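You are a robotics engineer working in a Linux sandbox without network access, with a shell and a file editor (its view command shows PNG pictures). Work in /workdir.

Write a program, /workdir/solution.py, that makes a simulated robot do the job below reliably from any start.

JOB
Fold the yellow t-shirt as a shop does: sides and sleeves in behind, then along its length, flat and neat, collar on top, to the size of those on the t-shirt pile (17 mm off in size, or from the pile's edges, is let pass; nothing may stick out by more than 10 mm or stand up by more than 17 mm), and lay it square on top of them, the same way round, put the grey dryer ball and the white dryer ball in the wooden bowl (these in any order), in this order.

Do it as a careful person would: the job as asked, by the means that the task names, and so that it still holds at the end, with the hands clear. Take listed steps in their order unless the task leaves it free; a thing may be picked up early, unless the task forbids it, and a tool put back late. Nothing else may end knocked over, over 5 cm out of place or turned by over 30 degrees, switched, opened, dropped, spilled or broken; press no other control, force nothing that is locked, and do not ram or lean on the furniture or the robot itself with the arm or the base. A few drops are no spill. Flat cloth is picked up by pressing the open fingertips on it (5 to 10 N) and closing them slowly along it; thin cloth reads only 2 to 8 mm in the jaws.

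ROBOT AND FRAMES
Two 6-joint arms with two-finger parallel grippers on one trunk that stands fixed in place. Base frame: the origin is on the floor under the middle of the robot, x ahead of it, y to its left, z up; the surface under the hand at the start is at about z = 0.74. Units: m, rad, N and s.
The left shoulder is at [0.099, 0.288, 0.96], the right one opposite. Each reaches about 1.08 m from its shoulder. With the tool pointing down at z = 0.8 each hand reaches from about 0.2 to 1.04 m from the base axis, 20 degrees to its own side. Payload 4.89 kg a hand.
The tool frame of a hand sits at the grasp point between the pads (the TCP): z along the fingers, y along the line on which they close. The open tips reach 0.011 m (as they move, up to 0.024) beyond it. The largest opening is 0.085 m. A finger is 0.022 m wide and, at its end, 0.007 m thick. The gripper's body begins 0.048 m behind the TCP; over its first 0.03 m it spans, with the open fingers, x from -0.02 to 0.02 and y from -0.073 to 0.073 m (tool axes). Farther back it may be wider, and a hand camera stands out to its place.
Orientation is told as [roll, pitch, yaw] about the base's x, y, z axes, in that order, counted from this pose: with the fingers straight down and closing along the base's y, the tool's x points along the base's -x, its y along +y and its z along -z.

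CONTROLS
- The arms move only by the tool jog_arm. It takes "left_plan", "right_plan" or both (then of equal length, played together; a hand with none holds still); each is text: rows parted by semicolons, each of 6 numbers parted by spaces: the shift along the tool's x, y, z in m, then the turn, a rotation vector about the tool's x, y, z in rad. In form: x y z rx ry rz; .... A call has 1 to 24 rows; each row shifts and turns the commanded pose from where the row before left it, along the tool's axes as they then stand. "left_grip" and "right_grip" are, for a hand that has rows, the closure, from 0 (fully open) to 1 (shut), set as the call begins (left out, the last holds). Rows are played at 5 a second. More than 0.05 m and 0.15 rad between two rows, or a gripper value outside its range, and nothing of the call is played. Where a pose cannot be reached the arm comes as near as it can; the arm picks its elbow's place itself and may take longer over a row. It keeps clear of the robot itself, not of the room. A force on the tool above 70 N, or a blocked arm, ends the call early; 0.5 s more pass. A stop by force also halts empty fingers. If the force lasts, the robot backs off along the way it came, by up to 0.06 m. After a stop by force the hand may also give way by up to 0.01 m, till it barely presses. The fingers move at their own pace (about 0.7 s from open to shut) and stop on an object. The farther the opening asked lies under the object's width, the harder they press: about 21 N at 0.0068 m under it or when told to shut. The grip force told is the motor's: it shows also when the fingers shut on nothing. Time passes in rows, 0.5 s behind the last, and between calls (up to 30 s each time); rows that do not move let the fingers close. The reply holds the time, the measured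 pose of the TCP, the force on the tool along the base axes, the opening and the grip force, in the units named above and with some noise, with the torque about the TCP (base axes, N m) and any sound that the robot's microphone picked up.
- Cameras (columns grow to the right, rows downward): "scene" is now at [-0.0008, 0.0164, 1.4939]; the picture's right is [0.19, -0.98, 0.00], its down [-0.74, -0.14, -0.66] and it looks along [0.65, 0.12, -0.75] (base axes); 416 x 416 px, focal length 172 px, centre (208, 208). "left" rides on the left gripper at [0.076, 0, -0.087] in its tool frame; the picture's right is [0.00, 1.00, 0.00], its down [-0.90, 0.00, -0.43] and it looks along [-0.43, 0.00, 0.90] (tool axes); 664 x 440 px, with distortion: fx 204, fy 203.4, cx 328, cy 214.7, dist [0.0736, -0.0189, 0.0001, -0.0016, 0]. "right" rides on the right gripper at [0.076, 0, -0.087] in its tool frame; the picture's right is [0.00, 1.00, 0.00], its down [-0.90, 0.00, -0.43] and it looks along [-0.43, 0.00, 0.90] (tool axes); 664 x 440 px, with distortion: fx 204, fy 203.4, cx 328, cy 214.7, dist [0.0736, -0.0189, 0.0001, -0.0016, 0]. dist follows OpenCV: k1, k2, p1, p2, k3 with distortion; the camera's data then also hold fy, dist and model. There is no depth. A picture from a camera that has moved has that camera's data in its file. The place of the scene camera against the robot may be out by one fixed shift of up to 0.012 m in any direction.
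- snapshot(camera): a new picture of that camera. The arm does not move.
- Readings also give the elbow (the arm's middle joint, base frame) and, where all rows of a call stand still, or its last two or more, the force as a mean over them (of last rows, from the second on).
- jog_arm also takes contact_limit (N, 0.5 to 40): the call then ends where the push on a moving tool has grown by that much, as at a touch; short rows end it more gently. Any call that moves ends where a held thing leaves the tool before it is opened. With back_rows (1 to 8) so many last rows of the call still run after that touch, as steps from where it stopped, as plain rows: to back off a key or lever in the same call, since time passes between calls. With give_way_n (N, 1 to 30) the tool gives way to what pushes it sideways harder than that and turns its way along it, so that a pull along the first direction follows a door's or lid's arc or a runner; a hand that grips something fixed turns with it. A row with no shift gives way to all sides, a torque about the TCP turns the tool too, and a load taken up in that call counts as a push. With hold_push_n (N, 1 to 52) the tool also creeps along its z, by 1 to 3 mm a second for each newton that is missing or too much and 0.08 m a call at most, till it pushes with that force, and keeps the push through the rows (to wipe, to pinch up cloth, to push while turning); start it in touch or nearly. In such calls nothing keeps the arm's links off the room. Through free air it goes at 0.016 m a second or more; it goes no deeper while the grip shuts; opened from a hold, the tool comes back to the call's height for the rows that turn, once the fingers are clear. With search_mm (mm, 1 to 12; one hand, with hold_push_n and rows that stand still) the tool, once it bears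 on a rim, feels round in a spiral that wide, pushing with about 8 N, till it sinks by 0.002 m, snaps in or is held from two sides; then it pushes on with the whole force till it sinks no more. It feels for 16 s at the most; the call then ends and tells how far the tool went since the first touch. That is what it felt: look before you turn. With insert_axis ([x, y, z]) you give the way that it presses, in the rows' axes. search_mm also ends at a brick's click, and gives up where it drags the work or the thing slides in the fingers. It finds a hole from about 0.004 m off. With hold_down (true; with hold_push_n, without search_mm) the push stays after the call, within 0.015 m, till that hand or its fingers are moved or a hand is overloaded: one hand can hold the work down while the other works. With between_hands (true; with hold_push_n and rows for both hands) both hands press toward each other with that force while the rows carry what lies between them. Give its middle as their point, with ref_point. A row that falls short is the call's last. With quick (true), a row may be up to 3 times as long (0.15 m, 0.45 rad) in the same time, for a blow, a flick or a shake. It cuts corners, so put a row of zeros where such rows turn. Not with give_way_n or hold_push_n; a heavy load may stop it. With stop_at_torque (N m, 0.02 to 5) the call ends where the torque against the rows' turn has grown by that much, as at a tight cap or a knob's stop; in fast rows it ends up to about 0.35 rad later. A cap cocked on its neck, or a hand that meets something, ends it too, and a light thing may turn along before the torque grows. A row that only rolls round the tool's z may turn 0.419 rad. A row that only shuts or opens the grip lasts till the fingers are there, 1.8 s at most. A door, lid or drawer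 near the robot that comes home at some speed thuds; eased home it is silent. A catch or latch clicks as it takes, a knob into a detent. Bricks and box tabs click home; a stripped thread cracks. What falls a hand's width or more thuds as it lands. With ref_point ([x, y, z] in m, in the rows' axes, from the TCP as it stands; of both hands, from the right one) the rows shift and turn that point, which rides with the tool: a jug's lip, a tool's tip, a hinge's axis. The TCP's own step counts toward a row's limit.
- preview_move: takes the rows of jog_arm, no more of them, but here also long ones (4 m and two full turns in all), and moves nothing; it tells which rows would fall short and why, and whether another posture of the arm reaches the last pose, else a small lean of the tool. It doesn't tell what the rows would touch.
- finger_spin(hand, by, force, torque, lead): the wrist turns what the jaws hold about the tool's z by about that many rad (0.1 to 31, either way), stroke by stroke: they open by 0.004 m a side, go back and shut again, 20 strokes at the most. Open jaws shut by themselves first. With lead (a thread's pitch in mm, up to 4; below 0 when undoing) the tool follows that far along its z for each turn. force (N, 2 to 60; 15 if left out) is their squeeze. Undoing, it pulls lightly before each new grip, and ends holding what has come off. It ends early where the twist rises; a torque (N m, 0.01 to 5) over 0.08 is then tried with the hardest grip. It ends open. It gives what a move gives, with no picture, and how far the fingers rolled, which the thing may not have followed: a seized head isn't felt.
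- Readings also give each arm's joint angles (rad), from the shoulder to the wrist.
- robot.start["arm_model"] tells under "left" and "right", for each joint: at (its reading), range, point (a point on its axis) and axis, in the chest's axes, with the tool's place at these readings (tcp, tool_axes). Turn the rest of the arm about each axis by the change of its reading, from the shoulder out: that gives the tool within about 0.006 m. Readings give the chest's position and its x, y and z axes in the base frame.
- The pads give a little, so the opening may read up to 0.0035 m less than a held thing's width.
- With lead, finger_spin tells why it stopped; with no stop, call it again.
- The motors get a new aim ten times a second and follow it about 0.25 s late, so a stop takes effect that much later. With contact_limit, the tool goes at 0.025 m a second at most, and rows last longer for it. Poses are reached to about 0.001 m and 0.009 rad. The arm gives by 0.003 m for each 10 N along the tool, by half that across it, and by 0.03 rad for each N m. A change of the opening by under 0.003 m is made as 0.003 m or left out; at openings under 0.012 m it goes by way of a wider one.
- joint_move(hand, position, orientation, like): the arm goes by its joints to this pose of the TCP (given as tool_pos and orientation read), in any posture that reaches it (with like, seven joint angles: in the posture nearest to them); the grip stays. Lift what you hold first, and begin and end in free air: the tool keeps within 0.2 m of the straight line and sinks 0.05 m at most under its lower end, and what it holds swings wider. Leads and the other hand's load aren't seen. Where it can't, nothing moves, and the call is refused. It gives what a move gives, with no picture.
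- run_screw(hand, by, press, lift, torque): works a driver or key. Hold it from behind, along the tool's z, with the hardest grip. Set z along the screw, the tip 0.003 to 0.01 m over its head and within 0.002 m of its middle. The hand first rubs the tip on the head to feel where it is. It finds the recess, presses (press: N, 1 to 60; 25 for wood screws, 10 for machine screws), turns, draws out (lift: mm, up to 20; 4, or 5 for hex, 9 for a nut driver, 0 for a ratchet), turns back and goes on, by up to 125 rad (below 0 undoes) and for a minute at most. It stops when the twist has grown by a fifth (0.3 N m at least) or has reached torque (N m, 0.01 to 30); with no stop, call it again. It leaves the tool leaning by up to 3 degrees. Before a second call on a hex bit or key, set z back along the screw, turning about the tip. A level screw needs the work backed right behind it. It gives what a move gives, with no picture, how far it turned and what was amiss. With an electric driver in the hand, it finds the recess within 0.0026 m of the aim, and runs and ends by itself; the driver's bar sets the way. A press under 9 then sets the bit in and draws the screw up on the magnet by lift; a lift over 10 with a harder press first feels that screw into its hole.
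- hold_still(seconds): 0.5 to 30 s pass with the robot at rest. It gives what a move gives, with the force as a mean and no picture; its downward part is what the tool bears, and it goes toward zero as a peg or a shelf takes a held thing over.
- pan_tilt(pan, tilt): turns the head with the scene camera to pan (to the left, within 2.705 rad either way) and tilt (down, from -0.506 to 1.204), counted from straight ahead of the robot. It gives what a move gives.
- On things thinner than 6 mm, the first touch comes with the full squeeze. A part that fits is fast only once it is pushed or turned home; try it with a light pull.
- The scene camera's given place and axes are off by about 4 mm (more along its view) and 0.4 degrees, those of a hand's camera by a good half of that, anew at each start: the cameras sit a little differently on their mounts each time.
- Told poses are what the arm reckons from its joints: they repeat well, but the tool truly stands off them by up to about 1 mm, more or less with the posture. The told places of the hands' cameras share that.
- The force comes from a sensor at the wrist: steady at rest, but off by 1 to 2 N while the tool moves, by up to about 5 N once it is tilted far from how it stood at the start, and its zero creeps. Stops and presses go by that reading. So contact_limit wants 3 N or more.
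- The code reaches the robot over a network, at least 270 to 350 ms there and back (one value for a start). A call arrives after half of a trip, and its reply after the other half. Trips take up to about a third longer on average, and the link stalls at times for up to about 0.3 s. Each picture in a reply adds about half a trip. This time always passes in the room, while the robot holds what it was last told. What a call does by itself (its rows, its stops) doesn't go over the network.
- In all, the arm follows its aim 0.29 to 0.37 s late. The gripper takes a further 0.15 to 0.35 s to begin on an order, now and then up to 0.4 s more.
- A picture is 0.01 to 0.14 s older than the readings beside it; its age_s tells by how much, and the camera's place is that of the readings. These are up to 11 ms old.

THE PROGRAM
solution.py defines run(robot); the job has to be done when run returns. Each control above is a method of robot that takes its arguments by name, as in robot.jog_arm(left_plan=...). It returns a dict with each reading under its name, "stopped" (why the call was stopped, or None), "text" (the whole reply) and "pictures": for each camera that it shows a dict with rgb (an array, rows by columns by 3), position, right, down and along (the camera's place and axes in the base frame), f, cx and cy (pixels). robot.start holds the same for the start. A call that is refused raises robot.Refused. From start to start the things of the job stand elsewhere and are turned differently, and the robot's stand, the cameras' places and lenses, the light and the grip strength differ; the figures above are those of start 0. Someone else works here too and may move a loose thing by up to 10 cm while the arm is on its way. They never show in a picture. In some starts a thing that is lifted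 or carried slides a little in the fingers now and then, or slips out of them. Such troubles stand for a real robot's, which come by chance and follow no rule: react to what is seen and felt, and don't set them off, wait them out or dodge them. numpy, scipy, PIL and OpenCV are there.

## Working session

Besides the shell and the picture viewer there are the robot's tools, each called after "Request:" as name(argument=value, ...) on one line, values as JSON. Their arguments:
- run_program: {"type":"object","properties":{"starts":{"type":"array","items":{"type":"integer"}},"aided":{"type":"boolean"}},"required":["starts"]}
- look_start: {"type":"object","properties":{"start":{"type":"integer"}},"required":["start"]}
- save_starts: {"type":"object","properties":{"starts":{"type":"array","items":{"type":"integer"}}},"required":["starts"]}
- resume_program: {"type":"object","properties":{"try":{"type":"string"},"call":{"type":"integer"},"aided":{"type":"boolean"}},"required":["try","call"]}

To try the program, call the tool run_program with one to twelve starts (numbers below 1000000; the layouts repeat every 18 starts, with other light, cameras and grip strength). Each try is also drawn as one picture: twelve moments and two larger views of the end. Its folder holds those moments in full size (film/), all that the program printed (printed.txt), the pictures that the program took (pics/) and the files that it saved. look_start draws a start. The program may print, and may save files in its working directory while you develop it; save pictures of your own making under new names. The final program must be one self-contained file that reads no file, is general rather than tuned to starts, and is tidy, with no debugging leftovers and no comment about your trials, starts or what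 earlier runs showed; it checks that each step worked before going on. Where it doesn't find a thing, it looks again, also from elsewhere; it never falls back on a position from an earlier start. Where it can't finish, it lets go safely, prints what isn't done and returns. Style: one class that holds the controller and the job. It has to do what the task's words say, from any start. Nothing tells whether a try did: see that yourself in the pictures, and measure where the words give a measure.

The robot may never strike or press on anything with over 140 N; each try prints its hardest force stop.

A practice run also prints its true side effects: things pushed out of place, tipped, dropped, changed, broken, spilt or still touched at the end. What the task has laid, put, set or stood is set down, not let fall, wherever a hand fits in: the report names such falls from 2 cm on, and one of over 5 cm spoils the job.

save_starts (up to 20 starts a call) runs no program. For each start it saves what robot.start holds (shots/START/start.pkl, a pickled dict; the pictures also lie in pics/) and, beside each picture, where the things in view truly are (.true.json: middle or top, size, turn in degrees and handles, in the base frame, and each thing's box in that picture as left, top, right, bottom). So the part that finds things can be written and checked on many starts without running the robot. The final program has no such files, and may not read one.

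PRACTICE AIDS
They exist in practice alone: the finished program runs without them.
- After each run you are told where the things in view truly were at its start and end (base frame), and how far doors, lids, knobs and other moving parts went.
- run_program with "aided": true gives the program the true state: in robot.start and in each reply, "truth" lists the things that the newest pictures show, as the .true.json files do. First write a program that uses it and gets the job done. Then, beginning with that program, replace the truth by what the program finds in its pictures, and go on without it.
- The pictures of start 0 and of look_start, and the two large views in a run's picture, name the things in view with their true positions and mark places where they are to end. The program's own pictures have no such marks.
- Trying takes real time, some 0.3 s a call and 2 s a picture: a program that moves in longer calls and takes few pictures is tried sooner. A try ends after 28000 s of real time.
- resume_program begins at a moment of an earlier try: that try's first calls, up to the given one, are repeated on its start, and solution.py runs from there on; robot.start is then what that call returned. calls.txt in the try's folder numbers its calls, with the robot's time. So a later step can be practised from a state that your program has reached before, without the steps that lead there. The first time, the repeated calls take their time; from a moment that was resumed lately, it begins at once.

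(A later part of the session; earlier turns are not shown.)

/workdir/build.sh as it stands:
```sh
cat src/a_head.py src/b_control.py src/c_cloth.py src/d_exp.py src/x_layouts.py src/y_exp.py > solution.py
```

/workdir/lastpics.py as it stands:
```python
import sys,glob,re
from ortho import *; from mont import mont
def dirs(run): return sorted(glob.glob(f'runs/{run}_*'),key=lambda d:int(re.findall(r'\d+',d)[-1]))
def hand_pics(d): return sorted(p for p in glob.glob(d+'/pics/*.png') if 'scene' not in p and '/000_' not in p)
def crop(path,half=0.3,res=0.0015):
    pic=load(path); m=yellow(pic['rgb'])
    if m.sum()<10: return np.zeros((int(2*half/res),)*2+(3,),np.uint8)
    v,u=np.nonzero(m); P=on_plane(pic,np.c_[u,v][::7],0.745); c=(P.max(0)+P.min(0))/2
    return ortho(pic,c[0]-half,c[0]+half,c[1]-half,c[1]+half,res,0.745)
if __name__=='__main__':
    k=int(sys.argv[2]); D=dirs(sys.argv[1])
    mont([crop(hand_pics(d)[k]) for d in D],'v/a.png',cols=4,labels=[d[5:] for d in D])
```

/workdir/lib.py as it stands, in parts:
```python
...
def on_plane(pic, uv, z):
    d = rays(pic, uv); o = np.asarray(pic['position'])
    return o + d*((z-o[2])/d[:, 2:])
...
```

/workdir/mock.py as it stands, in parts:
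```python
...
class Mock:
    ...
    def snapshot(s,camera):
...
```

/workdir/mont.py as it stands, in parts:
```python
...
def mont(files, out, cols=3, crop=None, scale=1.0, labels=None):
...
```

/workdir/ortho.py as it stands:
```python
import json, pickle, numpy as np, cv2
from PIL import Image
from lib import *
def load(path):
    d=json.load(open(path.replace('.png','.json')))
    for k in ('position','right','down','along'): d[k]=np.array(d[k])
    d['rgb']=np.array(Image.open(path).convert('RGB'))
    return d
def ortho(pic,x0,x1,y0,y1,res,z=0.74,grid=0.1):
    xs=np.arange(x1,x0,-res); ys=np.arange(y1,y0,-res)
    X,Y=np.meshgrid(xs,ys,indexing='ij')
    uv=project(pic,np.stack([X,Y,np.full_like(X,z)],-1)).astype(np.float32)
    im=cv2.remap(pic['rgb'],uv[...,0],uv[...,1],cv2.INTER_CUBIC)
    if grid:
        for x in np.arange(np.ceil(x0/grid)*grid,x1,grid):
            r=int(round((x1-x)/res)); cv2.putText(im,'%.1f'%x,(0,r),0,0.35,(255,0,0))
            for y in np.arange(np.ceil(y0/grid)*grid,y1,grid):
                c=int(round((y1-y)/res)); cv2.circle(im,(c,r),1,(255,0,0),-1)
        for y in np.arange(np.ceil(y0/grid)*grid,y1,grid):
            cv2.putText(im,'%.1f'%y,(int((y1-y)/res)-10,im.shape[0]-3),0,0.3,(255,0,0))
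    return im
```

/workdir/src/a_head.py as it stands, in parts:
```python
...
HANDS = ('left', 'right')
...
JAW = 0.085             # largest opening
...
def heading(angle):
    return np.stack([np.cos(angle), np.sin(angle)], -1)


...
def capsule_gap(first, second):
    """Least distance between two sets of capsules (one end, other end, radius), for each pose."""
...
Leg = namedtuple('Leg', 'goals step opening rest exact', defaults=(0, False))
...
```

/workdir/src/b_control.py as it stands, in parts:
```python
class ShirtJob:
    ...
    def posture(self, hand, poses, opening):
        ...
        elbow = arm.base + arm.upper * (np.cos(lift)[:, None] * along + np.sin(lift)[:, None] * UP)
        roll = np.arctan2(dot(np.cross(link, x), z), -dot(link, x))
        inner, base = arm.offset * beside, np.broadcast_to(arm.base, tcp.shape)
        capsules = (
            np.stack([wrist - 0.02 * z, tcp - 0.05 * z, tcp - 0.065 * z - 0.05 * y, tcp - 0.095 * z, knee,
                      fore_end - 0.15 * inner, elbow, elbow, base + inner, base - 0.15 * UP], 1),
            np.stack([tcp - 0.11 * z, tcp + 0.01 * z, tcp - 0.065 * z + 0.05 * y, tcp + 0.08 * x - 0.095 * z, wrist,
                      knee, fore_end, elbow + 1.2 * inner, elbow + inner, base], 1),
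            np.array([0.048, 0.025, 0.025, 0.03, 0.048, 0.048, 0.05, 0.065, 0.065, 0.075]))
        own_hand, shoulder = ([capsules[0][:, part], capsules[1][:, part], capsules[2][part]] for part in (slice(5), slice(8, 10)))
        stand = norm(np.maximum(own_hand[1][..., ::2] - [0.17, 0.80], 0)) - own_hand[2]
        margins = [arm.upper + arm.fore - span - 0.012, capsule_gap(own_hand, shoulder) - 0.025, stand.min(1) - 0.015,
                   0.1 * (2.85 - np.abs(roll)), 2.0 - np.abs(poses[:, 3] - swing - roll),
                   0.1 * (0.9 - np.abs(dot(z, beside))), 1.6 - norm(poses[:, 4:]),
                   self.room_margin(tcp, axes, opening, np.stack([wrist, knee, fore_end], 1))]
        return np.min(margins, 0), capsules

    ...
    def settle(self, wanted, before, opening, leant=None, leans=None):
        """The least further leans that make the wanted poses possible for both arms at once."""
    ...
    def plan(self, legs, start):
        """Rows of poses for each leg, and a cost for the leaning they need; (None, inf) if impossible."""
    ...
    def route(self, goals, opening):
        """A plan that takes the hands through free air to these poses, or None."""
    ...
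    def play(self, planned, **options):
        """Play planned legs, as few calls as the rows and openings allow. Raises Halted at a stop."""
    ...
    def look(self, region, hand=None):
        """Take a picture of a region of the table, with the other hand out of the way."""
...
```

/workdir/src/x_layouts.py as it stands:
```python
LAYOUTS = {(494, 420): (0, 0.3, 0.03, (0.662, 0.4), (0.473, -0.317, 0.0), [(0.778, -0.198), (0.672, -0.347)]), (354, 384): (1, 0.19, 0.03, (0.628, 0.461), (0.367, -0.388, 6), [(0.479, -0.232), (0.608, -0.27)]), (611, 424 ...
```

View /workdir/v/a.png

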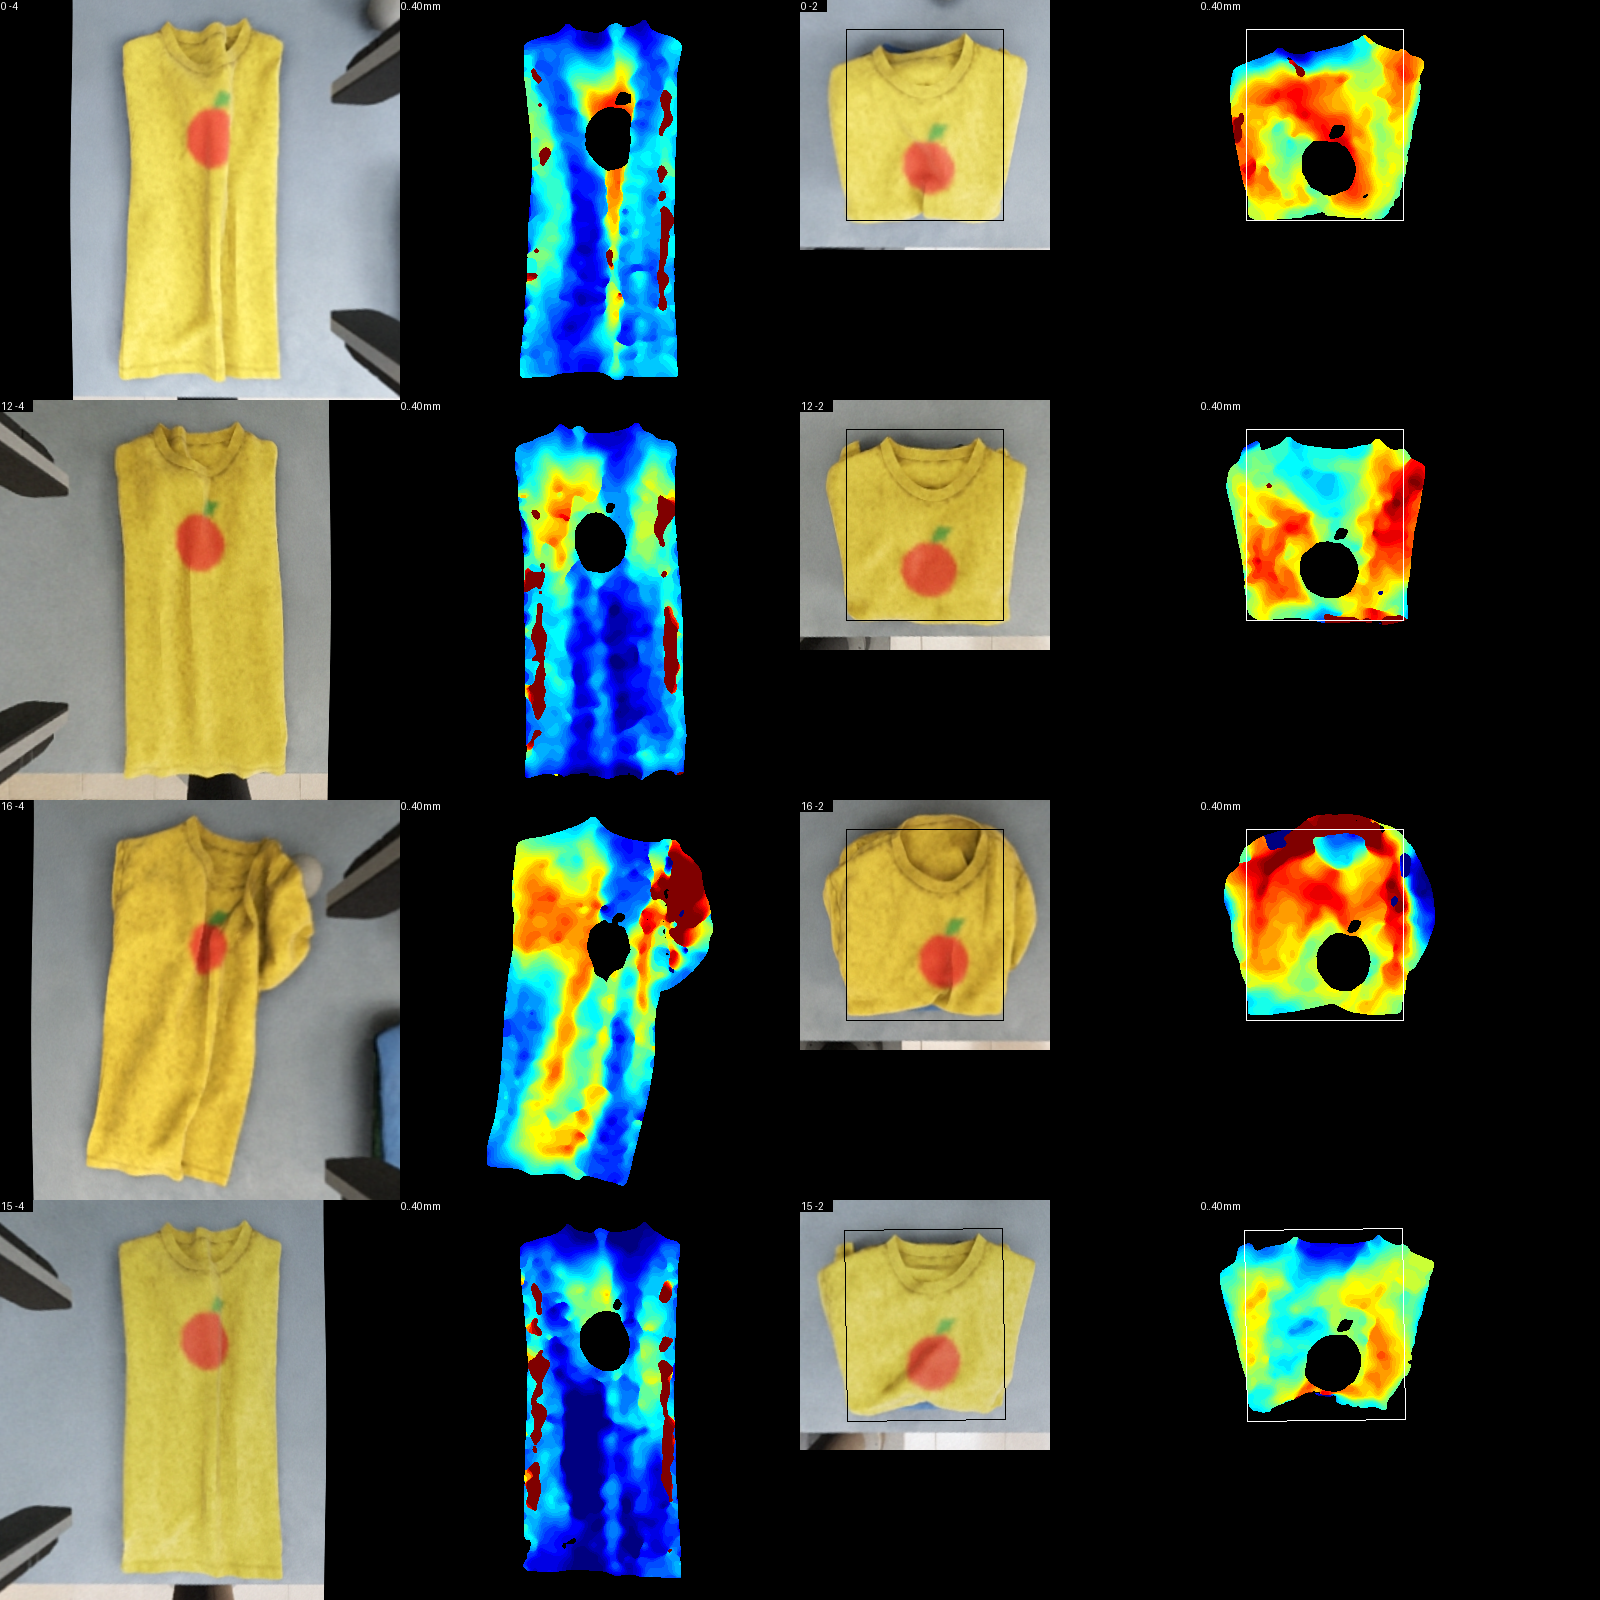

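```bash
cd /workdir; cat mont.py; python3 -c "
from lastpics import *
ims=[load(f'shots/{n}/pics/000_{c}.png')['rgb'] for n in (0,7,17) for c in ('left','right')]
mont(ims,'v/a.png',cols=2,labels=['0L','0R','7L','7R','17L','17R'])"
```

```text
import sys
from PIL import Image, ImageDraw
def mont(files, out, cols=3, crop=None, scale=1.0, labels=None):
    ims=[]
    for i,f in enumerate(files):
        im=Image.open(f).convert('RGB') if isinstance(f,str) else Image.fromarray(f)
        if crop: im=im.crop(crop)
        if scale!=1: im=im.resize((int(im.width*scale),int(im.height*scale)),Image.LANCZOS)
        lab=labels[i] if labels else (f.replace('runs/','').replace('pics/','').replace('.png','') if isinstance(f,str) else '')
        d=ImageDraw.Draw(im); d.rectangle((0,0,6*len(lab)+2,11),fill=(0,0,0)); d.text((1,0),lab,fill=(255,255,255))
        ims.append(im)
    w=max(i.width for i in ims);h=max(i.height for i in ims)
    cols=min(cols,len(ims))
    W=Image.new('RGB',(w*cols,h*((len(ims)+cols-1)//cols)))
    for i,im in enumerate(ims): W.paste(im,(w*(i%cols),h*(i//cols)))
    W.save(out)
if __name__=='__main__':
    a=sys.argv[1:]; kw={}
    while '=' in a[0]:
        k,v=a.pop(0).split('='); kw[k]=eval(v)
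    mont(a,'v/a.png',**kw)
```

View /workdir/v/a.png

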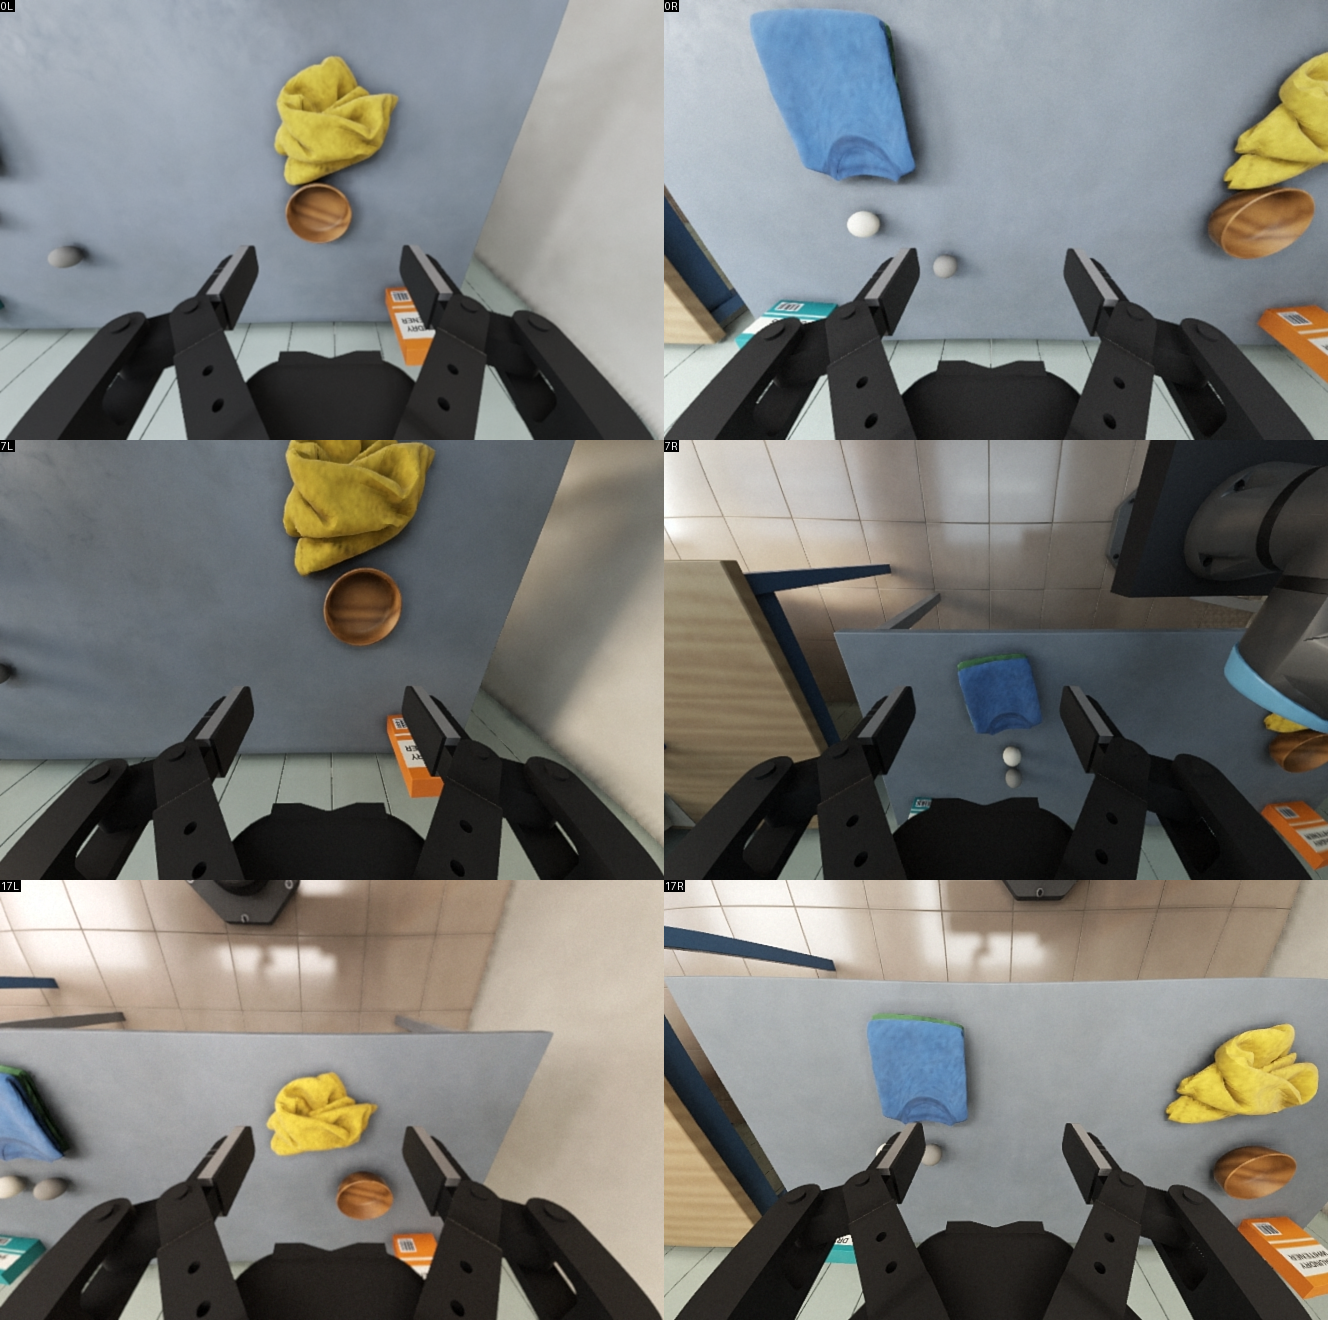

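```bash
cd /workdir; python3 -c "
from lastpics import *
p=load('shots/17/pics/000_left.png'); print(on_plane(p,[[515,0],[470,148]],0.0), on_plane(p,[[552,151],[490,305]],0.74))
for n in (7,13,0,3): print(n, pickle.load(open(f'shots/{n}/start.pkl','rb'))['left_tool_pos'],pickle.load(open(f'shots/{n}/start.pkl','rb'))['left_elbow'],pickle.load(open(f'shots/{n}/start.pkl','rb'))['right_tool_pos'])
ims=[load(f'shots/{n}/pics/000_{c}.png')['rgb'] for n in (13,) for c in ('left','scene')]+[load(f'shots/7/pics/000_scene.png')['rgb']]
mont(ims,'v/a.png',cols=3)"
```

```text
[[0.07953164 1.0775025  0.        ]
 [0.63911671 1.0796794  0.        ]] [[0.54403633 0.74576744 0.74      ]
 [0.94285252 0.76682704 0.74      ]]
7 [0.56, -0.0202, 1.0815] [0.1969, 0.3341, 1.3531] [0.1668, -0.8028, 1.0972]
13 [0.5584, 0.0491, 1.0188] [0.174, 0.361, 1.3652] [0.5228, -0.4492, 1.0918]
0 [0.5434, 0.4211, 1.1] [0.038, 0.4063, 1.3841] [0.552, -0.0944, 1.0419]
3 [0.5686, 0.3227, 1.0141] [0.0898, 0.4149, 1.3841] [0.5455, -0.1281, 1.086]
```

View /workdir/v/a.png

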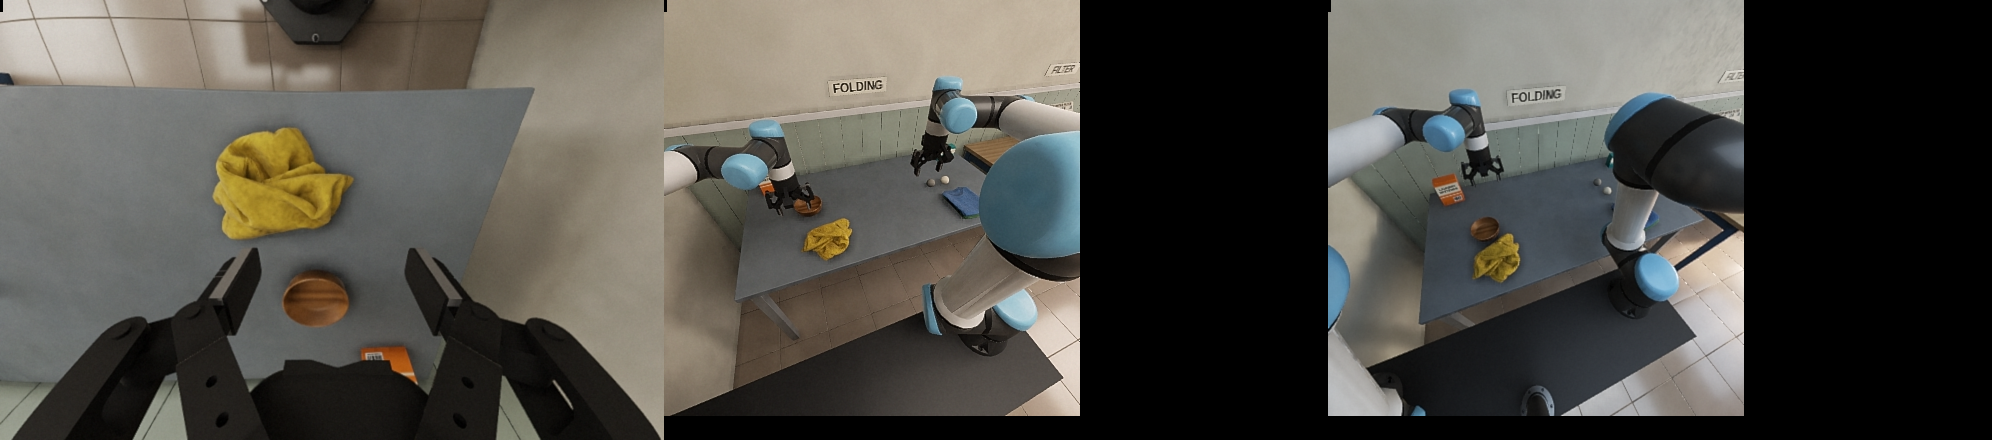

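```bash
cd /workdir; python3 - <<'E'
s=open('src/b_control.py').read()
s=s.replace("0.05, 0.065, 0.065, 0.075]))","0.05, 0.09, 0.09, 0.10]))").replace("capsule_gap(own_hand, shoulder) - 0.025","capsule_gap(own_hand, shoulder) - 0.012")
open('src/b_control.py','w').write(s)
E
sh build.sh; python3 mock.py "[0,1,3,6,17,5,9,10,4]"
cat > src/p_probe.py <<'E'

import os, re, json
class Probe(ShirtJob):
    def overlook(self, x, ys, height):
        wanted = {hand: np.r_[x, y, self.table + height, 0, 0, 0] for hand, y in zip(HANDS, ys)}
        goals = self.settle(wanted, self.aim, JAW)[0]
        self.play(self.route(goals, JAW) + self.plan([Leg(goals, 0.1, JAW, 0, True)], goals)[0])
        return [self.robot.snapshot(camera=hand)['pictures'][hand] for hand in HANDS]
def run(robot):
    c = Probe(robot)
    C = [t for t in robot.start['truth'] if t['name'] == 'yellow t-shirt'][0]['centre']
    n, front, yc, bowl, pile, balls = min(LAYOUTS.items(), key=lambda kv: np.hypot(kv[0][0]-C[0]*1000, kv[0][1]-C[1]*1000))[1]
    c.overlook(0.45, (0.25, -0.35), 0.5)
    c.overlook(front + 0.33, (yc + 0.35, yc - 0.35), 0.42)
    ring = heading(np.arange(8) * np.pi / 4)
    for p, r in ((balls[0], 0.1), (balls[1], 0.1), (pile[:2], 0.19), (bowl, 0.12)):
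        try: c.look(np.array(p) + r * ring)
        except Halted as e: print(e)
E
cat src/a_head.py src/b_control.py src/c_cloth.py src/x_layouts.py src/p_probe.py > solution.py
```

```text
0 [0.33 0.02] t 139 cpu 5 pics 9 0:l0.01/0.1s 0:lr0.03/0.2s 0:rl0.03/1.0s 0:rl0.21/1.1s 0:lr0.33/0.3s 0:rl0.21/0.3s 0:lr0.90/0.3s []
1 [0.28 0.04] t 139 cpu 6 pics 9 0:l0.01/0.1s 0:lr0.03/0.2s 0:rl0.03/1.0s 0:rl0.10/0.8s 0:rl0.07/0.5s 0:rl0.53/0.4s 3:lr3.16/1.4s []
3 [ 0.28 -0.05] t 138 cpu 4 pics 9 0:l0.01/0.1s 0:lr0.03/0.2s 0:rl0.03/0.8s 0:rl0.07/0.7s 0:lr0.44/0.4s 0:lr0.05/0.4s 0:lr8.78/0.4s []
6 [ 0.32 -0.02] t 116 cpu 6 pics 8 0:l0.01/0.1s 0:lr0.03/0.2s 0:rl0.03/1.1s 0:rl0.19/0.7s 0:lr0.05/0.2s 0:rl0.02/0.2s FAIL ['HALT unreachable\n']
17 [5.70000000e-01 2.77555756e-16] t 140 cpu 3 pics 9 0:l0.39/0.1s 0:lr0.97/0.3s 0:rl1.00/0.3s 0:rl3.64/0.3s 0:lr1.21/0.2s 0:rl1.14/0.2s 0:lr0.70/0.3s []
5 [0.51 0.13] t 139 cpu 3 pics 9 0:l0.06/0.1s 0:lr0.22/0.3s 0:rl0.21/0.2s 0:rl2.15/0.2s 0:rl0.90/0.4s 0:rl1.07/0.2s 0:lr0.15/0.2s []
9 [ 0.48 -0.04] t 137 cpu 3 pics 8 0:l0.15/0.1s 0:lr0.05/0.3s 0:rl0.05/0.4s 0:rl1.13/0.3s 0:lr0.46/0.2s 0:rl0.29/0.3s 0:lr0.73/0.3s []
10 [4.30000000e-01 2.77555756e-16] t 139 cpu 3 pics 9 0:l0.06/0.1s 0:lr0.03/0.2s 0:rl0.03/0.4s 0:rl0.85/0.3s 0:lr0.16/0.3s 0:rl0.16/0.3s 0:lr0.53/0.3s []
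4 [4.30000000e-01 2.77555756e-16] t 137 cpu 3 pics 9 0:l0.06/0.2s 0:lr0.03/0.2s 0:rl0.03/0.3s 0:rl0.62/0.3s 0:lr0.08/0.2s 0:rl0.06/0.2s 0:lr0.26/0.3s []
```

Request:
run_program(starts=[0,1,2,3,4,5,6,7,8,9,10,11], aided=true)

```text
start 0: the program ran to its end; ended at 18 s after 14 calls; force stops 0; side effects: none; picture: runs/016_start0/film.png
truly, at the start (base frame, m): yellow t-shirt middle [0.494, 0.42, 0.766], its own corners (two of the hem, then the upper outer ends) [[0.513, 0.415, 0.741], [0.472, 0.468, 0.741], [0.446, 0.502, 0.745], [0.568, 0.355, 0.741]], the middle of its top edge [0.48, 0.534, 0.741], 24% lying open; grey dryer ball middle [0.778, -0.198, 0.765], turned -91.0 degrees; bowl top [0.662, 0.4, 0.746], turned -110.0 degrees; white dryer ball middle [0.672, -0.347, 0.765], turned -103.0 degrees; folded blue t-shirt middle [0.473, -0.317, 0.771], turned -90.0 degrees; wooden bowl middle [0.662, 0.4, 0.763], turned -110.0 degrees; folded green t-shirt middle [0.472, -0.326, 0.75], turned -93.0 degrees
truly, at the end (base frame, m): yellow t-shirt middle [0.494, 0.42, 0.766], its own corners (two of the hem, then the upper outer ends) [[0.513, 0.415, 0.741], [0.472, 0.468, 0.741], [0.446, 0.502, 0.745], [0.568, 0.355, 0.741]], the middle of its top edge [0.48, 0.534, 0.741], 24% lying open; grey dryer ball middle [0.778, -0.198, 0.765], turned -91.0 degrees; bowl top [0.662, 0.4, 0.746], turned -110.0 degrees; white dryer ball middle [0.672, -0.347, 0.765], turned -103.0 degrees; wooden bowl middle [0.662, 0.4, 0.763], turned -110.0 degrees; folded blue t-shirt middle [0.473, -0.317, 0.771], turned -90.0 degrees; folded green t-shirt middle [0.472, -0.326, 0.75], turned -93.0 degrees; laundry whitener box middle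 [0.94, 0.65, 0.825], turned -84.0 degrees

start 1: the program ran to its end; ended at 16 s after 14 calls; force stops 0; side effects: none; picture: runs/016_start1/film.png
truly, at the start (base frame, m): yellow t-shirt middle [0.354, 0.384, 0.766], its own corners (two of the hem, then the upper outer ends) [[0.369, 0.373, 0.741], [0.354, 0.438, 0.741], [0.345, 0.479, 0.745], [0.394, 0.294, 0.741]], the middle of its top edge [0.389, 0.494, 0.741], 23% lying open; grey dryer ball middle [0.479, -0.232, 0.765], turned -78.0 degrees; bowl top [0.628, 0.461, 0.746], turned -64.0 degrees; white dryer ball middle [0.608, -0.27, 0.765], turned -88.0 degrees; wooden bowl middle [0.628, 0.461, 0.763], turned -64.0 degrees
truly, at the end (base frame, m): yellow t-shirt middle [0.354, 0.384, 0.766], its own corners (two of the hem, then the upper outer ends) [[0.369, 0.373, 0.741], [0.354, 0.438, 0.741], [0.345, 0.479, 0.745], [0.394, 0.294, 0.741]], the middle of its top edge [0.389, 0.494, 0.741], 23% lying open; grey dryer ball middle [0.479, -0.232, 0.765], turned -78.0 degrees; bowl top [0.628, 0.461, 0.746], turned -64.0 degrees; white dryer ball middle [0.608, -0.27, 0.765], turned -88.0 degrees; wooden bowl middle [0.628, 0.461, 0.763], turned -64.0 degrees; laundry whitener box middle [0.84, 0.65, 0.825], turned -84.0 degrees; folded blue t-shirt middle [0.367, -0.388, 0.771], turned -84.0 degrees; folded green t-shirt middle [0.369, -0.393, 0.75], turned -86.0 degrees

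start 2: the program ran to its end; ended at 17 s after 14 calls; force stops 0; side effects: none; picture: runs/016_start2/film.png
truly, at the start (base frame, m): yellow t-shirt middle [0.611, 0.424, 0.766], its own corners (two of the hem, then the upper outer ends) [[0.629, 0.421, 0.741], [0.584, 0.47, 0.741], [0.555, 0.501, 0.745], [0.691, 0.366, 0.741]], the middle of its top edge [0.586, 0.536, 0.741], 24% lying open; grey dryer ball middle [0.925, -0.195, 0.765], turned -117.0 degrees; bowl top [0.843, 0.452, 0.746], turned -94.0 degrees; white dryer ball middle [0.864, -0.4, 0.765], turned -64.0 degrees; folded blue t-shirt middle [0.606, -0.427, 0.771], turned -84.0 degrees; folded green t-shirt middle [0.608, -0.432, 0.75], turned -87.0 degrees; wooden bowl middle [0.843, 0.452, 0.763], turned -94.0 degrees
truly, at the end (base frame, m): yellow t-shirt middle [0.611, 0.424, 0.766], its own corners (two of the hem, then the upper outer ends) [[0.629, 0.421, 0.741], [0.584, 0.47, 0.741], [0.555, 0.501, 0.745], [0.691, 0.366, 0.741]], the middle of its top edge [0.586, 0.536, 0.741], 24% lying open; grey dryer ball middle [0.925, -0.195, 0.765], turned -117.0 degrees; bowl top [0.843, 0.452, 0.746], turned -94.0 degrees; white dryer ball middle [0.864, -0.4, 0.765], turned -64.0 degrees; wooden bowl middle [0.843, 0.452, 0.763], turned -94.0 degrees; laundry whitener box middle [1.09, 0.6, 0.825], turned -84.0 degrees; folded blue t-shirt middle [0.606, -0.427, 0.771], turned -84.0 degrees; folded green t-shirt middle [0.608, -0.432, 0.75], turned -87.0 degrees

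start 3: the program ran to its end; ended at 14 s after 14 calls; force stops 0; side effects: none; picture: runs/016_start3/film.png
truly, at the start (base frame, m): yellow t-shirt middle [0.321, 0.374, 0.766], its own corners (two of the hem, then the upper outer ends) [[0.339, 0.368, 0.741], [0.303, 0.424, 0.741], [0.28, 0.46, 0.745], [0.389, 0.303, 0.741]], the middle of its top edge [0.317, 0.489, 0.741], 24% lying open; grey dryer ball middle [0.693, -0.32, 0.765], turned -119.0 degrees; bowl top [0.542, 0.274, 0.746], turned -89.0 degrees; white dryer ball middle [0.641, -0.406, 0.765], turned -117.0 degrees; wooden bowl middle [0.542, 0.274, 0.763], turned -89.0 degrees; laundry whitener box middle [0.84, 0.55, 0.825], turned -84.0 degrees; folded blue t-shirt middle [0.379, -0.399, 0.771], turned -88.0 degrees
truly, at the end (base frame, m): yellow t-shirt middle [0.321, 0.374, 0.766], its own corners (two of the hem, then the upper outer ends) [[0.339, 0.368, 0.741], [0.303, 0.424, 0.741], [0.28, 0.46, 0.745], [0.389, 0.303, 0.741]], the middle of its top edge [0.317, 0.489, 0.741], 24% lying open; grey dryer ball middle [0.693, -0.32, 0.765], turned -119.0 degrees; bowl top [0.542, 0.274, 0.746], turned -89.0 degrees; white dryer ball middle [0.641, -0.406, 0.765], turned -117.0 degrees; wooden bowl middle [0.542, 0.274, 0.763], turned -89.0 degrees; folded blue t-shirt middle [0.379, -0.399, 0.771], turned -88.0 degrees; folded green t-shirt middle [0.379, -0.407, 0.75], turned -90.0 degrees; laundry whitener box middle [0.84, 0.55, 0.825], turned -84.0 degrees

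start 4: the program ran to its end; ended at 16 s after 14 calls; force stops 0; side effects: none; picture: runs/016_start4/film.png
truly, at the start (base frame, m): yellow t-shirt middle [0.574, 0.255, 0.766], its own corners (two of the hem, then the upper outer ends) [[0.591, 0.246, 0.741], [0.565, 0.308, 0.741], [0.548, 0.346, 0.745], [0.63, 0.173, 0.741]], the middle of its top edge [0.589, 0.369, 0.741], 24% lying open; grey dryer ball middle [0.782, -0.323, 0.765], turned -82.0 degrees; bowl top [0.796, 0.45, 0.746], turned -63.0 degrees; white dryer ball middle [0.837, -0.48, 0.765], turned -106.0 degrees; folded blue t-shirt middle [0.574, -0.441, 0.771], turned -94.0 degrees; wooden bowl middle [0.796, 0.45, 0.763], turned -63.0 degrees; folded green t-shirt middle [0.572, -0.454, 0.75], turned -97.0 degrees
truly, at the end (base frame, m): yellow t-shirt middle [0.574, 0.255, 0.766], its own corners (two of the hem, then the upper outer ends) [[0.591, 0.246, 0.741], [0.565, 0.308, 0.741], [0.548, 0.346, 0.745], [0.63, 0.173, 0.741]], the middle of its top edge [0.589, 0.369, 0.741], 24% lying open; grey dryer ball middle [0.782, -0.323, 0.765], turned -82.0 degrees; bowl top [0.796, 0.45, 0.746], turned -63.0 degrees; white dryer ball middle [0.837, -0.48, 0.765], turned -106.0 degrees; wooden bowl middle [0.796, 0.45, 0.763], turned -63.0 degrees; laundry whitener box middle [1.04, 0.55, 0.825], turned -84.0 degrees; folded blue t-shirt middle [0.574, -0.441, 0.771], turned -94.0 degrees; folded green t-shirt middle [0.572, -0.454, 0.75], turned -97.0 degrees

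start 5: the program ran to its end; ended at 16 s after 14 calls; force stops 0; side effects: none; picture: runs/016_start5/film.png
truly, at the start (base frame, m): yellow t-shirt middle [0.651, 0.487, 0.766], its own corners (two of the hem, then the upper outer ends) [[0.668, 0.479, 0.741], [0.64, 0.539, 0.741], [0.621, 0.577, 0.745], [0.71, 0.408, 0.741]], the middle of its top edge [0.661, 0.602, 0.741], 24% lying open; grey dryer ball middle [0.928, -0.128, 0.765], turned -108.0 degrees; bowl top [0.896, 0.532, 0.746], turned -103.0 degrees; white dryer ball middle [0.901, -0.276, 0.765], turned -103.0 degrees
truly, at the end (base frame, m): yellow t-shirt middle [0.651, 0.487, 0.766], its own corners (two of the hem, then the upper outer ends) [[0.668, 0.479, 0.741], [0.64, 0.539, 0.741], [0.621, 0.577, 0.745], [0.71, 0.408, 0.741]], the middle of its top edge [0.661, 0.602, 0.741], 24% lying open; grey dryer ball middle [0.928, -0.128, 0.765], turned -108.0 degrees; bowl top [0.896, 0.532, 0.746], turned -103.0 degrees; white dryer ball middle [0.901, -0.276, 0.765], turned -103.0 degrees; wooden bowl middle [0.896, 0.532, 0.763], turned -103.0 degrees; folded blue t-shirt middle [0.667, -0.133, 0.771], turned -79.0 degrees; folded green t-shirt middle [0.669, -0.135, 0.75], turned -81.0 degrees; laundry whitener box middle [1.14, 0.75, 0.825], turned -84.0 degrees

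start 6: the program ran to its end; ended at 17 s after 14 calls; force stops 0; side effects: none; picture: runs/016_start6/film.png
truly, at the start (base frame, m): yellow t-shirt middle [0.354, 0.476, 0.766], its own corners (two of the hem, then the upper outer ends) [[0.37, 0.465, 0.741], [0.351, 0.529, 0.741], [0.338, 0.569, 0.745], [0.401, 0.389, 0.741]], the middle of its top edge [0.381, 0.587, 0.741], 24% lying open; grey dryer ball middle [0.597, -0.302, 0.765], turned -68.0 degrees; bowl top [0.592, 0.304, 0.746], turned -59.0 degrees; white dryer ball middle [0.677, -0.347, 0.765], turned -107.0 degrees; wooden bowl middle [0.592, 0.304, 0.763], turned -59.0 degrees; laundry whitener box middle [0.84, 0.65, 0.825], turned -84.0 degrees; folded blue t-shirt middle [0.358, -0.367, 0.771], turned -86.0 degrees
truly, at the end (base frame, m): yellow t-shirt middle [0.354, 0.476, 0.766], its own corners (two of the hem, then the upper outer ends) [[0.37, 0.465, 0.741], [0.351, 0.529, 0.741], [0.338, 0.569, 0.745], [0.401, 0.389, 0.741]], the middle of its top edge [0.381, 0.587, 0.741], 24% lying open; grey dryer ball middle [0.597, -0.302, 0.765], turned -68.0 degrees; bowl top [0.592, 0.304, 0.746], turned -59.0 degrees; white dryer ball middle [0.677, -0.347, 0.765], turned -107.0 degrees; wooden bowl middle [0.592, 0.304, 0.763], turned -59.0 degrees; folded blue t-shirt middle [0.358, -0.367, 0.771], turned -86.0 degrees; folded green t-shirt middle [0.36, -0.373, 0.75], turned -89.0 degrees; laundry whitener box middle [0.84, 0.65, 0.825], turned -84.0 degrees

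start 7: the program ran to its end; ended at 17 s after 13 calls; force stops 0; side effects: none; picture: runs/016_start7/film.png
truly, at the start (base frame, m): yellow t-shirt middle [0.409, 0.011, 0.766], its own corners (two of the hem, then the upper outer ends) [[0.428, 0.007, 0.741], [0.386, 0.059, 0.741], [0.359, 0.092, 0.745], [0.485, -0.052, 0.741]], the middle of its top edge [0.393, 0.125, 0.741], 24% lying open; grey dryer ball middle [0.721, -0.731, 0.765], turned -97.0 degrees; bowl top [0.577, 0.045, 0.746], turned -90.0 degrees; white dryer ball middle [0.624, -0.74, 0.765], turned -127.0 degrees; wooden bowl middle [0.577, 0.045, 0.763], turned -90.0 degrees; folded blue t-shirt middle [0.419, -0.775, 0.771], turned -78.0 degrees; folded green t-shirt middle [0.421, -0.777, 0.75], turned -80.0 degrees
truly, at the end (base frame, m): yellow t-shirt middle [0.409, 0.011, 0.766], its own corners (two of the hem, then the upper outer ends) [[0.428, 0.007, 0.741], [0.386, 0.059, 0.741], [0.359, 0.092, 0.745], [0.485, -0.052, 0.741]], the middle of its top edge [0.393, 0.125, 0.741], 24% lying open; grey dryer ball middle [0.721, -0.731, 0.765], turned -97.0 degrees; bowl top [0.577, 0.045, 0.746], turned -90.0 degrees; white dryer ball middle [0.624, -0.74, 0.765], turned -127.0 degrees; wooden bowl middle [0.577, 0.045, 0.763], turned -90.0 degrees; laundry whitener box middle [0.89, 0.2, 0.825], turned -84.0 degrees
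stopped in row 8 (left hand): the arm was blocked (forearm on something outside); the commanded pose is now the measured one

start 8: the program ran to its end; ended at 16 s after 14 calls; force stops 0; side effects: none; picture: runs/016_start8/film.png
truly, at the start (base frame, m): yellow t-shirt middle [0.475, 0.352, 0.766], its own corners (two of the hem, then the upper outer ends) [[0.494, 0.349, 0.741], [0.45, 0.399, 0.741], [0.422, 0.431, 0.745], [0.554, 0.293, 0.741]], the middle of its top edge [0.453, 0.465, 0.741], 24% lying open; grey dryer ball middle [0.763, -0.246, 0.765], turned -108.0 degrees; bowl top [0.662, 0.345, 0.746], turned -111.0 degrees; white dryer ball middle [0.696, -0.382, 0.765], turned -100.0 degrees; wooden bowl middle [0.662, 0.345, 0.763], turned -111.0 degrees; folded blue t-shirt middle [0.464, -0.299, 0.771], turned -80.0 degrees; folded green t-shirt middle [0.467, -0.301, 0.75], turned -83.0 degrees
truly, at the end (base frame, m): yellow t-shirt middle [0.475, 0.352, 0.766], its own corners (two of the hem, then the upper outer ends) [[0.494, 0.349, 0.741], [0.45, 0.399, 0.741], [0.422, 0.431, 0.745], [0.554, 0.293, 0.741]], the middle of its top edge [0.453, 0.465, 0.741], 24% lying open; grey dryer ball middle [0.763, -0.246, 0.765], turned -108.0 degrees; bowl top [0.662, 0.345, 0.746], turned -111.0 degrees; white dryer ball middle [0.696, -0.382, 0.765], turned -100.0 degrees; wooden bowl middle [0.662, 0.345, 0.763], turned -111.0 degrees; folded blue t-shirt middle [0.464, -0.299, 0.771], turned -80.0 degrees; folded green t-shirt middle [0.467, -0.301, 0.75], turned -83.0 degrees; laundry whitener box middle [0.94, 0.65, 0.825], turned -84.0 degrees

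start 9: the program ran to its end; ended at 17 s after 14 calls; force stops 0; side effects: none; picture: runs/016_start9/film.png
truly, at the start (base frame, m): yellow t-shirt middle [0.639, 0.383, 0.766], its own corners (two of the hem, then the upper outer ends) [[0.657, 0.376, 0.741], [0.626, 0.435, 0.741], [0.606, 0.472, 0.745], [0.702, 0.307, 0.741]], the middle of its top edge [0.645, 0.498, 0.741], 24% lying open; grey dryer ball middle [0.948, -0.212, 0.765], turned -87.0 degrees; bowl top [0.843, 0.313, 0.746], turned -105.0 degrees; white dryer ball middle [0.889, -0.429, 0.765], turned -118.0 degrees; folded blue t-shirt middle [0.62, -0.427, 0.771], turned -99.0 degrees; folded green t-shirt middle [0.617, -0.44, 0.75], turned -102.0 degrees
truly, at the end (base frame, m): yellow t-shirt middle [0.639, 0.383, 0.766], its own corners (two of the hem, then the upper outer ends) [[0.657, 0.376, 0.741], [0.626, 0.435, 0.741], [0.606, 0.472, 0.745], [0.702, 0.307, 0.741]], the middle of its top edge [0.645, 0.498, 0.741], 24% lying open; grey dryer ball middle [0.948, -0.212, 0.765], turned -87.0 degrees; bowl top [0.843, 0.313, 0.746], turned -105.0 degrees; white dryer ball middle [0.889, -0.429, 0.765], turned -118.0 degrees; wooden bowl middle [0.843, 0.313, 0.763], turned -105.0 degrees; folded blue t-shirt middle [0.62, -0.427, 0.771], turned -99.0 degrees; folded green t-shirt middle [0.617, -0.44, 0.75], turned -102.0 degrees; laundry whitener box middle [1.09, 0.6, 0.825], turned -84.0 degrees

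start 10: the program ran to its end; ended at 19 s after 14 calls; force stops 0; side effects: none; picture: runs/016_start10/film.png
truly, at the start (base frame, m): yellow t-shirt middle [0.592, 0.344, 0.766], its own corners (two of the hem, then the upper outer ends) [[0.61, 0.337, 0.741], [0.576, 0.395, 0.741], [0.554, 0.431, 0.745], [0.659, 0.271, 0.741]], the middle of its top edge [0.592, 0.459, 0.741], 24% lying open; grey dryer ball middle [0.855, -0.326, 0.765], turned -70.0 degrees; bowl top [0.784, 0.364, 0.746], turned -64.0 degrees; white dryer ball middle [0.767, -0.392, 0.765], turned -119.0 degrees; wooden bowl middle [0.784, 0.364, 0.763], turned -64.0 degrees; folded blue t-shirt middle [0.563, -0.463, 0.771], turned -92.0 degrees
truly, at the end (base frame, m): yellow t-shirt middle [0.592, 0.344, 0.766], its own corners (two of the hem, then the upper outer ends) [[0.61, 0.337, 0.741], [0.576, 0.395, 0.741], [0.554, 0.431, 0.745], [0.659, 0.271, 0.741]], the middle of its top edge [0.592, 0.459, 0.741], 24% lying open; grey dryer ball middle [0.855, -0.326, 0.765], turned -70.0 degrees; bowl top [0.784, 0.364, 0.746], turned -64.0 degrees; white dryer ball middle [0.767, -0.392, 0.765], turned -119.0 degrees; wooden bowl middle [0.784, 0.364, 0.763], turned -64.0 degrees; laundry whitener box middle [1.04, 0.55, 0.825], turned -84.0 degrees; folded blue t-shirt middle [0.563, -0.463, 0.771], turned -92.0 degrees; folded green t-shirt middle [0.561, -0.474, 0.75], turned -95.0 degrees

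start 11: the program ran to its end; ended at 16 s after 14 calls; force stops 0; side effects: none; picture: runs/016_start11/film.png
truly, at the start (base frame, m): yellow t-shirt middle [0.578, 0.351, 0.766], its own corners (two of the hem, then the upper outer ends) [[0.597, 0.348, 0.741], [0.553, 0.398, 0.741], [0.524, 0.43, 0.745], [0.657, 0.292, 0.741]], the middle of its top edge [0.556, 0.464, 0.741], 24% lying open; grey dryer ball middle [0.875, -0.294, 0.765], turned -76.0 degrees; bowl top [0.744, 0.371, 0.746], turned -99.0 degrees; white dryer ball middle [0.771, -0.487, 0.765], turned -63.0 degrees; wooden bowl middle [0.744, 0.371, 0.763], turned -99.0 degrees; folded blue t-shirt middle [0.576, -0.378, 0.771], turned -90.0 degrees; folded green t-shirt middle [0.574, -0.387, 0.75], turned -93.0 degrees
truly, at the end (base frame, m): yellow t-shirt middle [0.578, 0.351, 0.766], its own corners (two of the hem, then the upper outer ends) [[0.597, 0.348, 0.741], [0.553, 0.398, 0.741], [0.524, 0.43, 0.745], [0.657, 0.292, 0.741]], the middle of its top edge [0.556, 0.464, 0.741], 24% lying open; grey dryer ball middle [0.875, -0.294, 0.765], turned -76.0 degrees; bowl top [0.744, 0.371, 0.746], turned -99.0 degrees; white dryer ball middle [0.771, -0.487, 0.765], turned -63.0 degrees; wooden bowl middle [0.744, 0.371, 0.763], turned -99.0 degrees; laundry whitener box middle [1.04, 0.55, 0.825], turned -84.0 degrees; folded blue t-shirt middle [0.576, -0.378, 0.771], turned -90.0 degrees; folded green t-shirt middle [0.574, -0.387, 0.75], turned -93.0 degrees
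```

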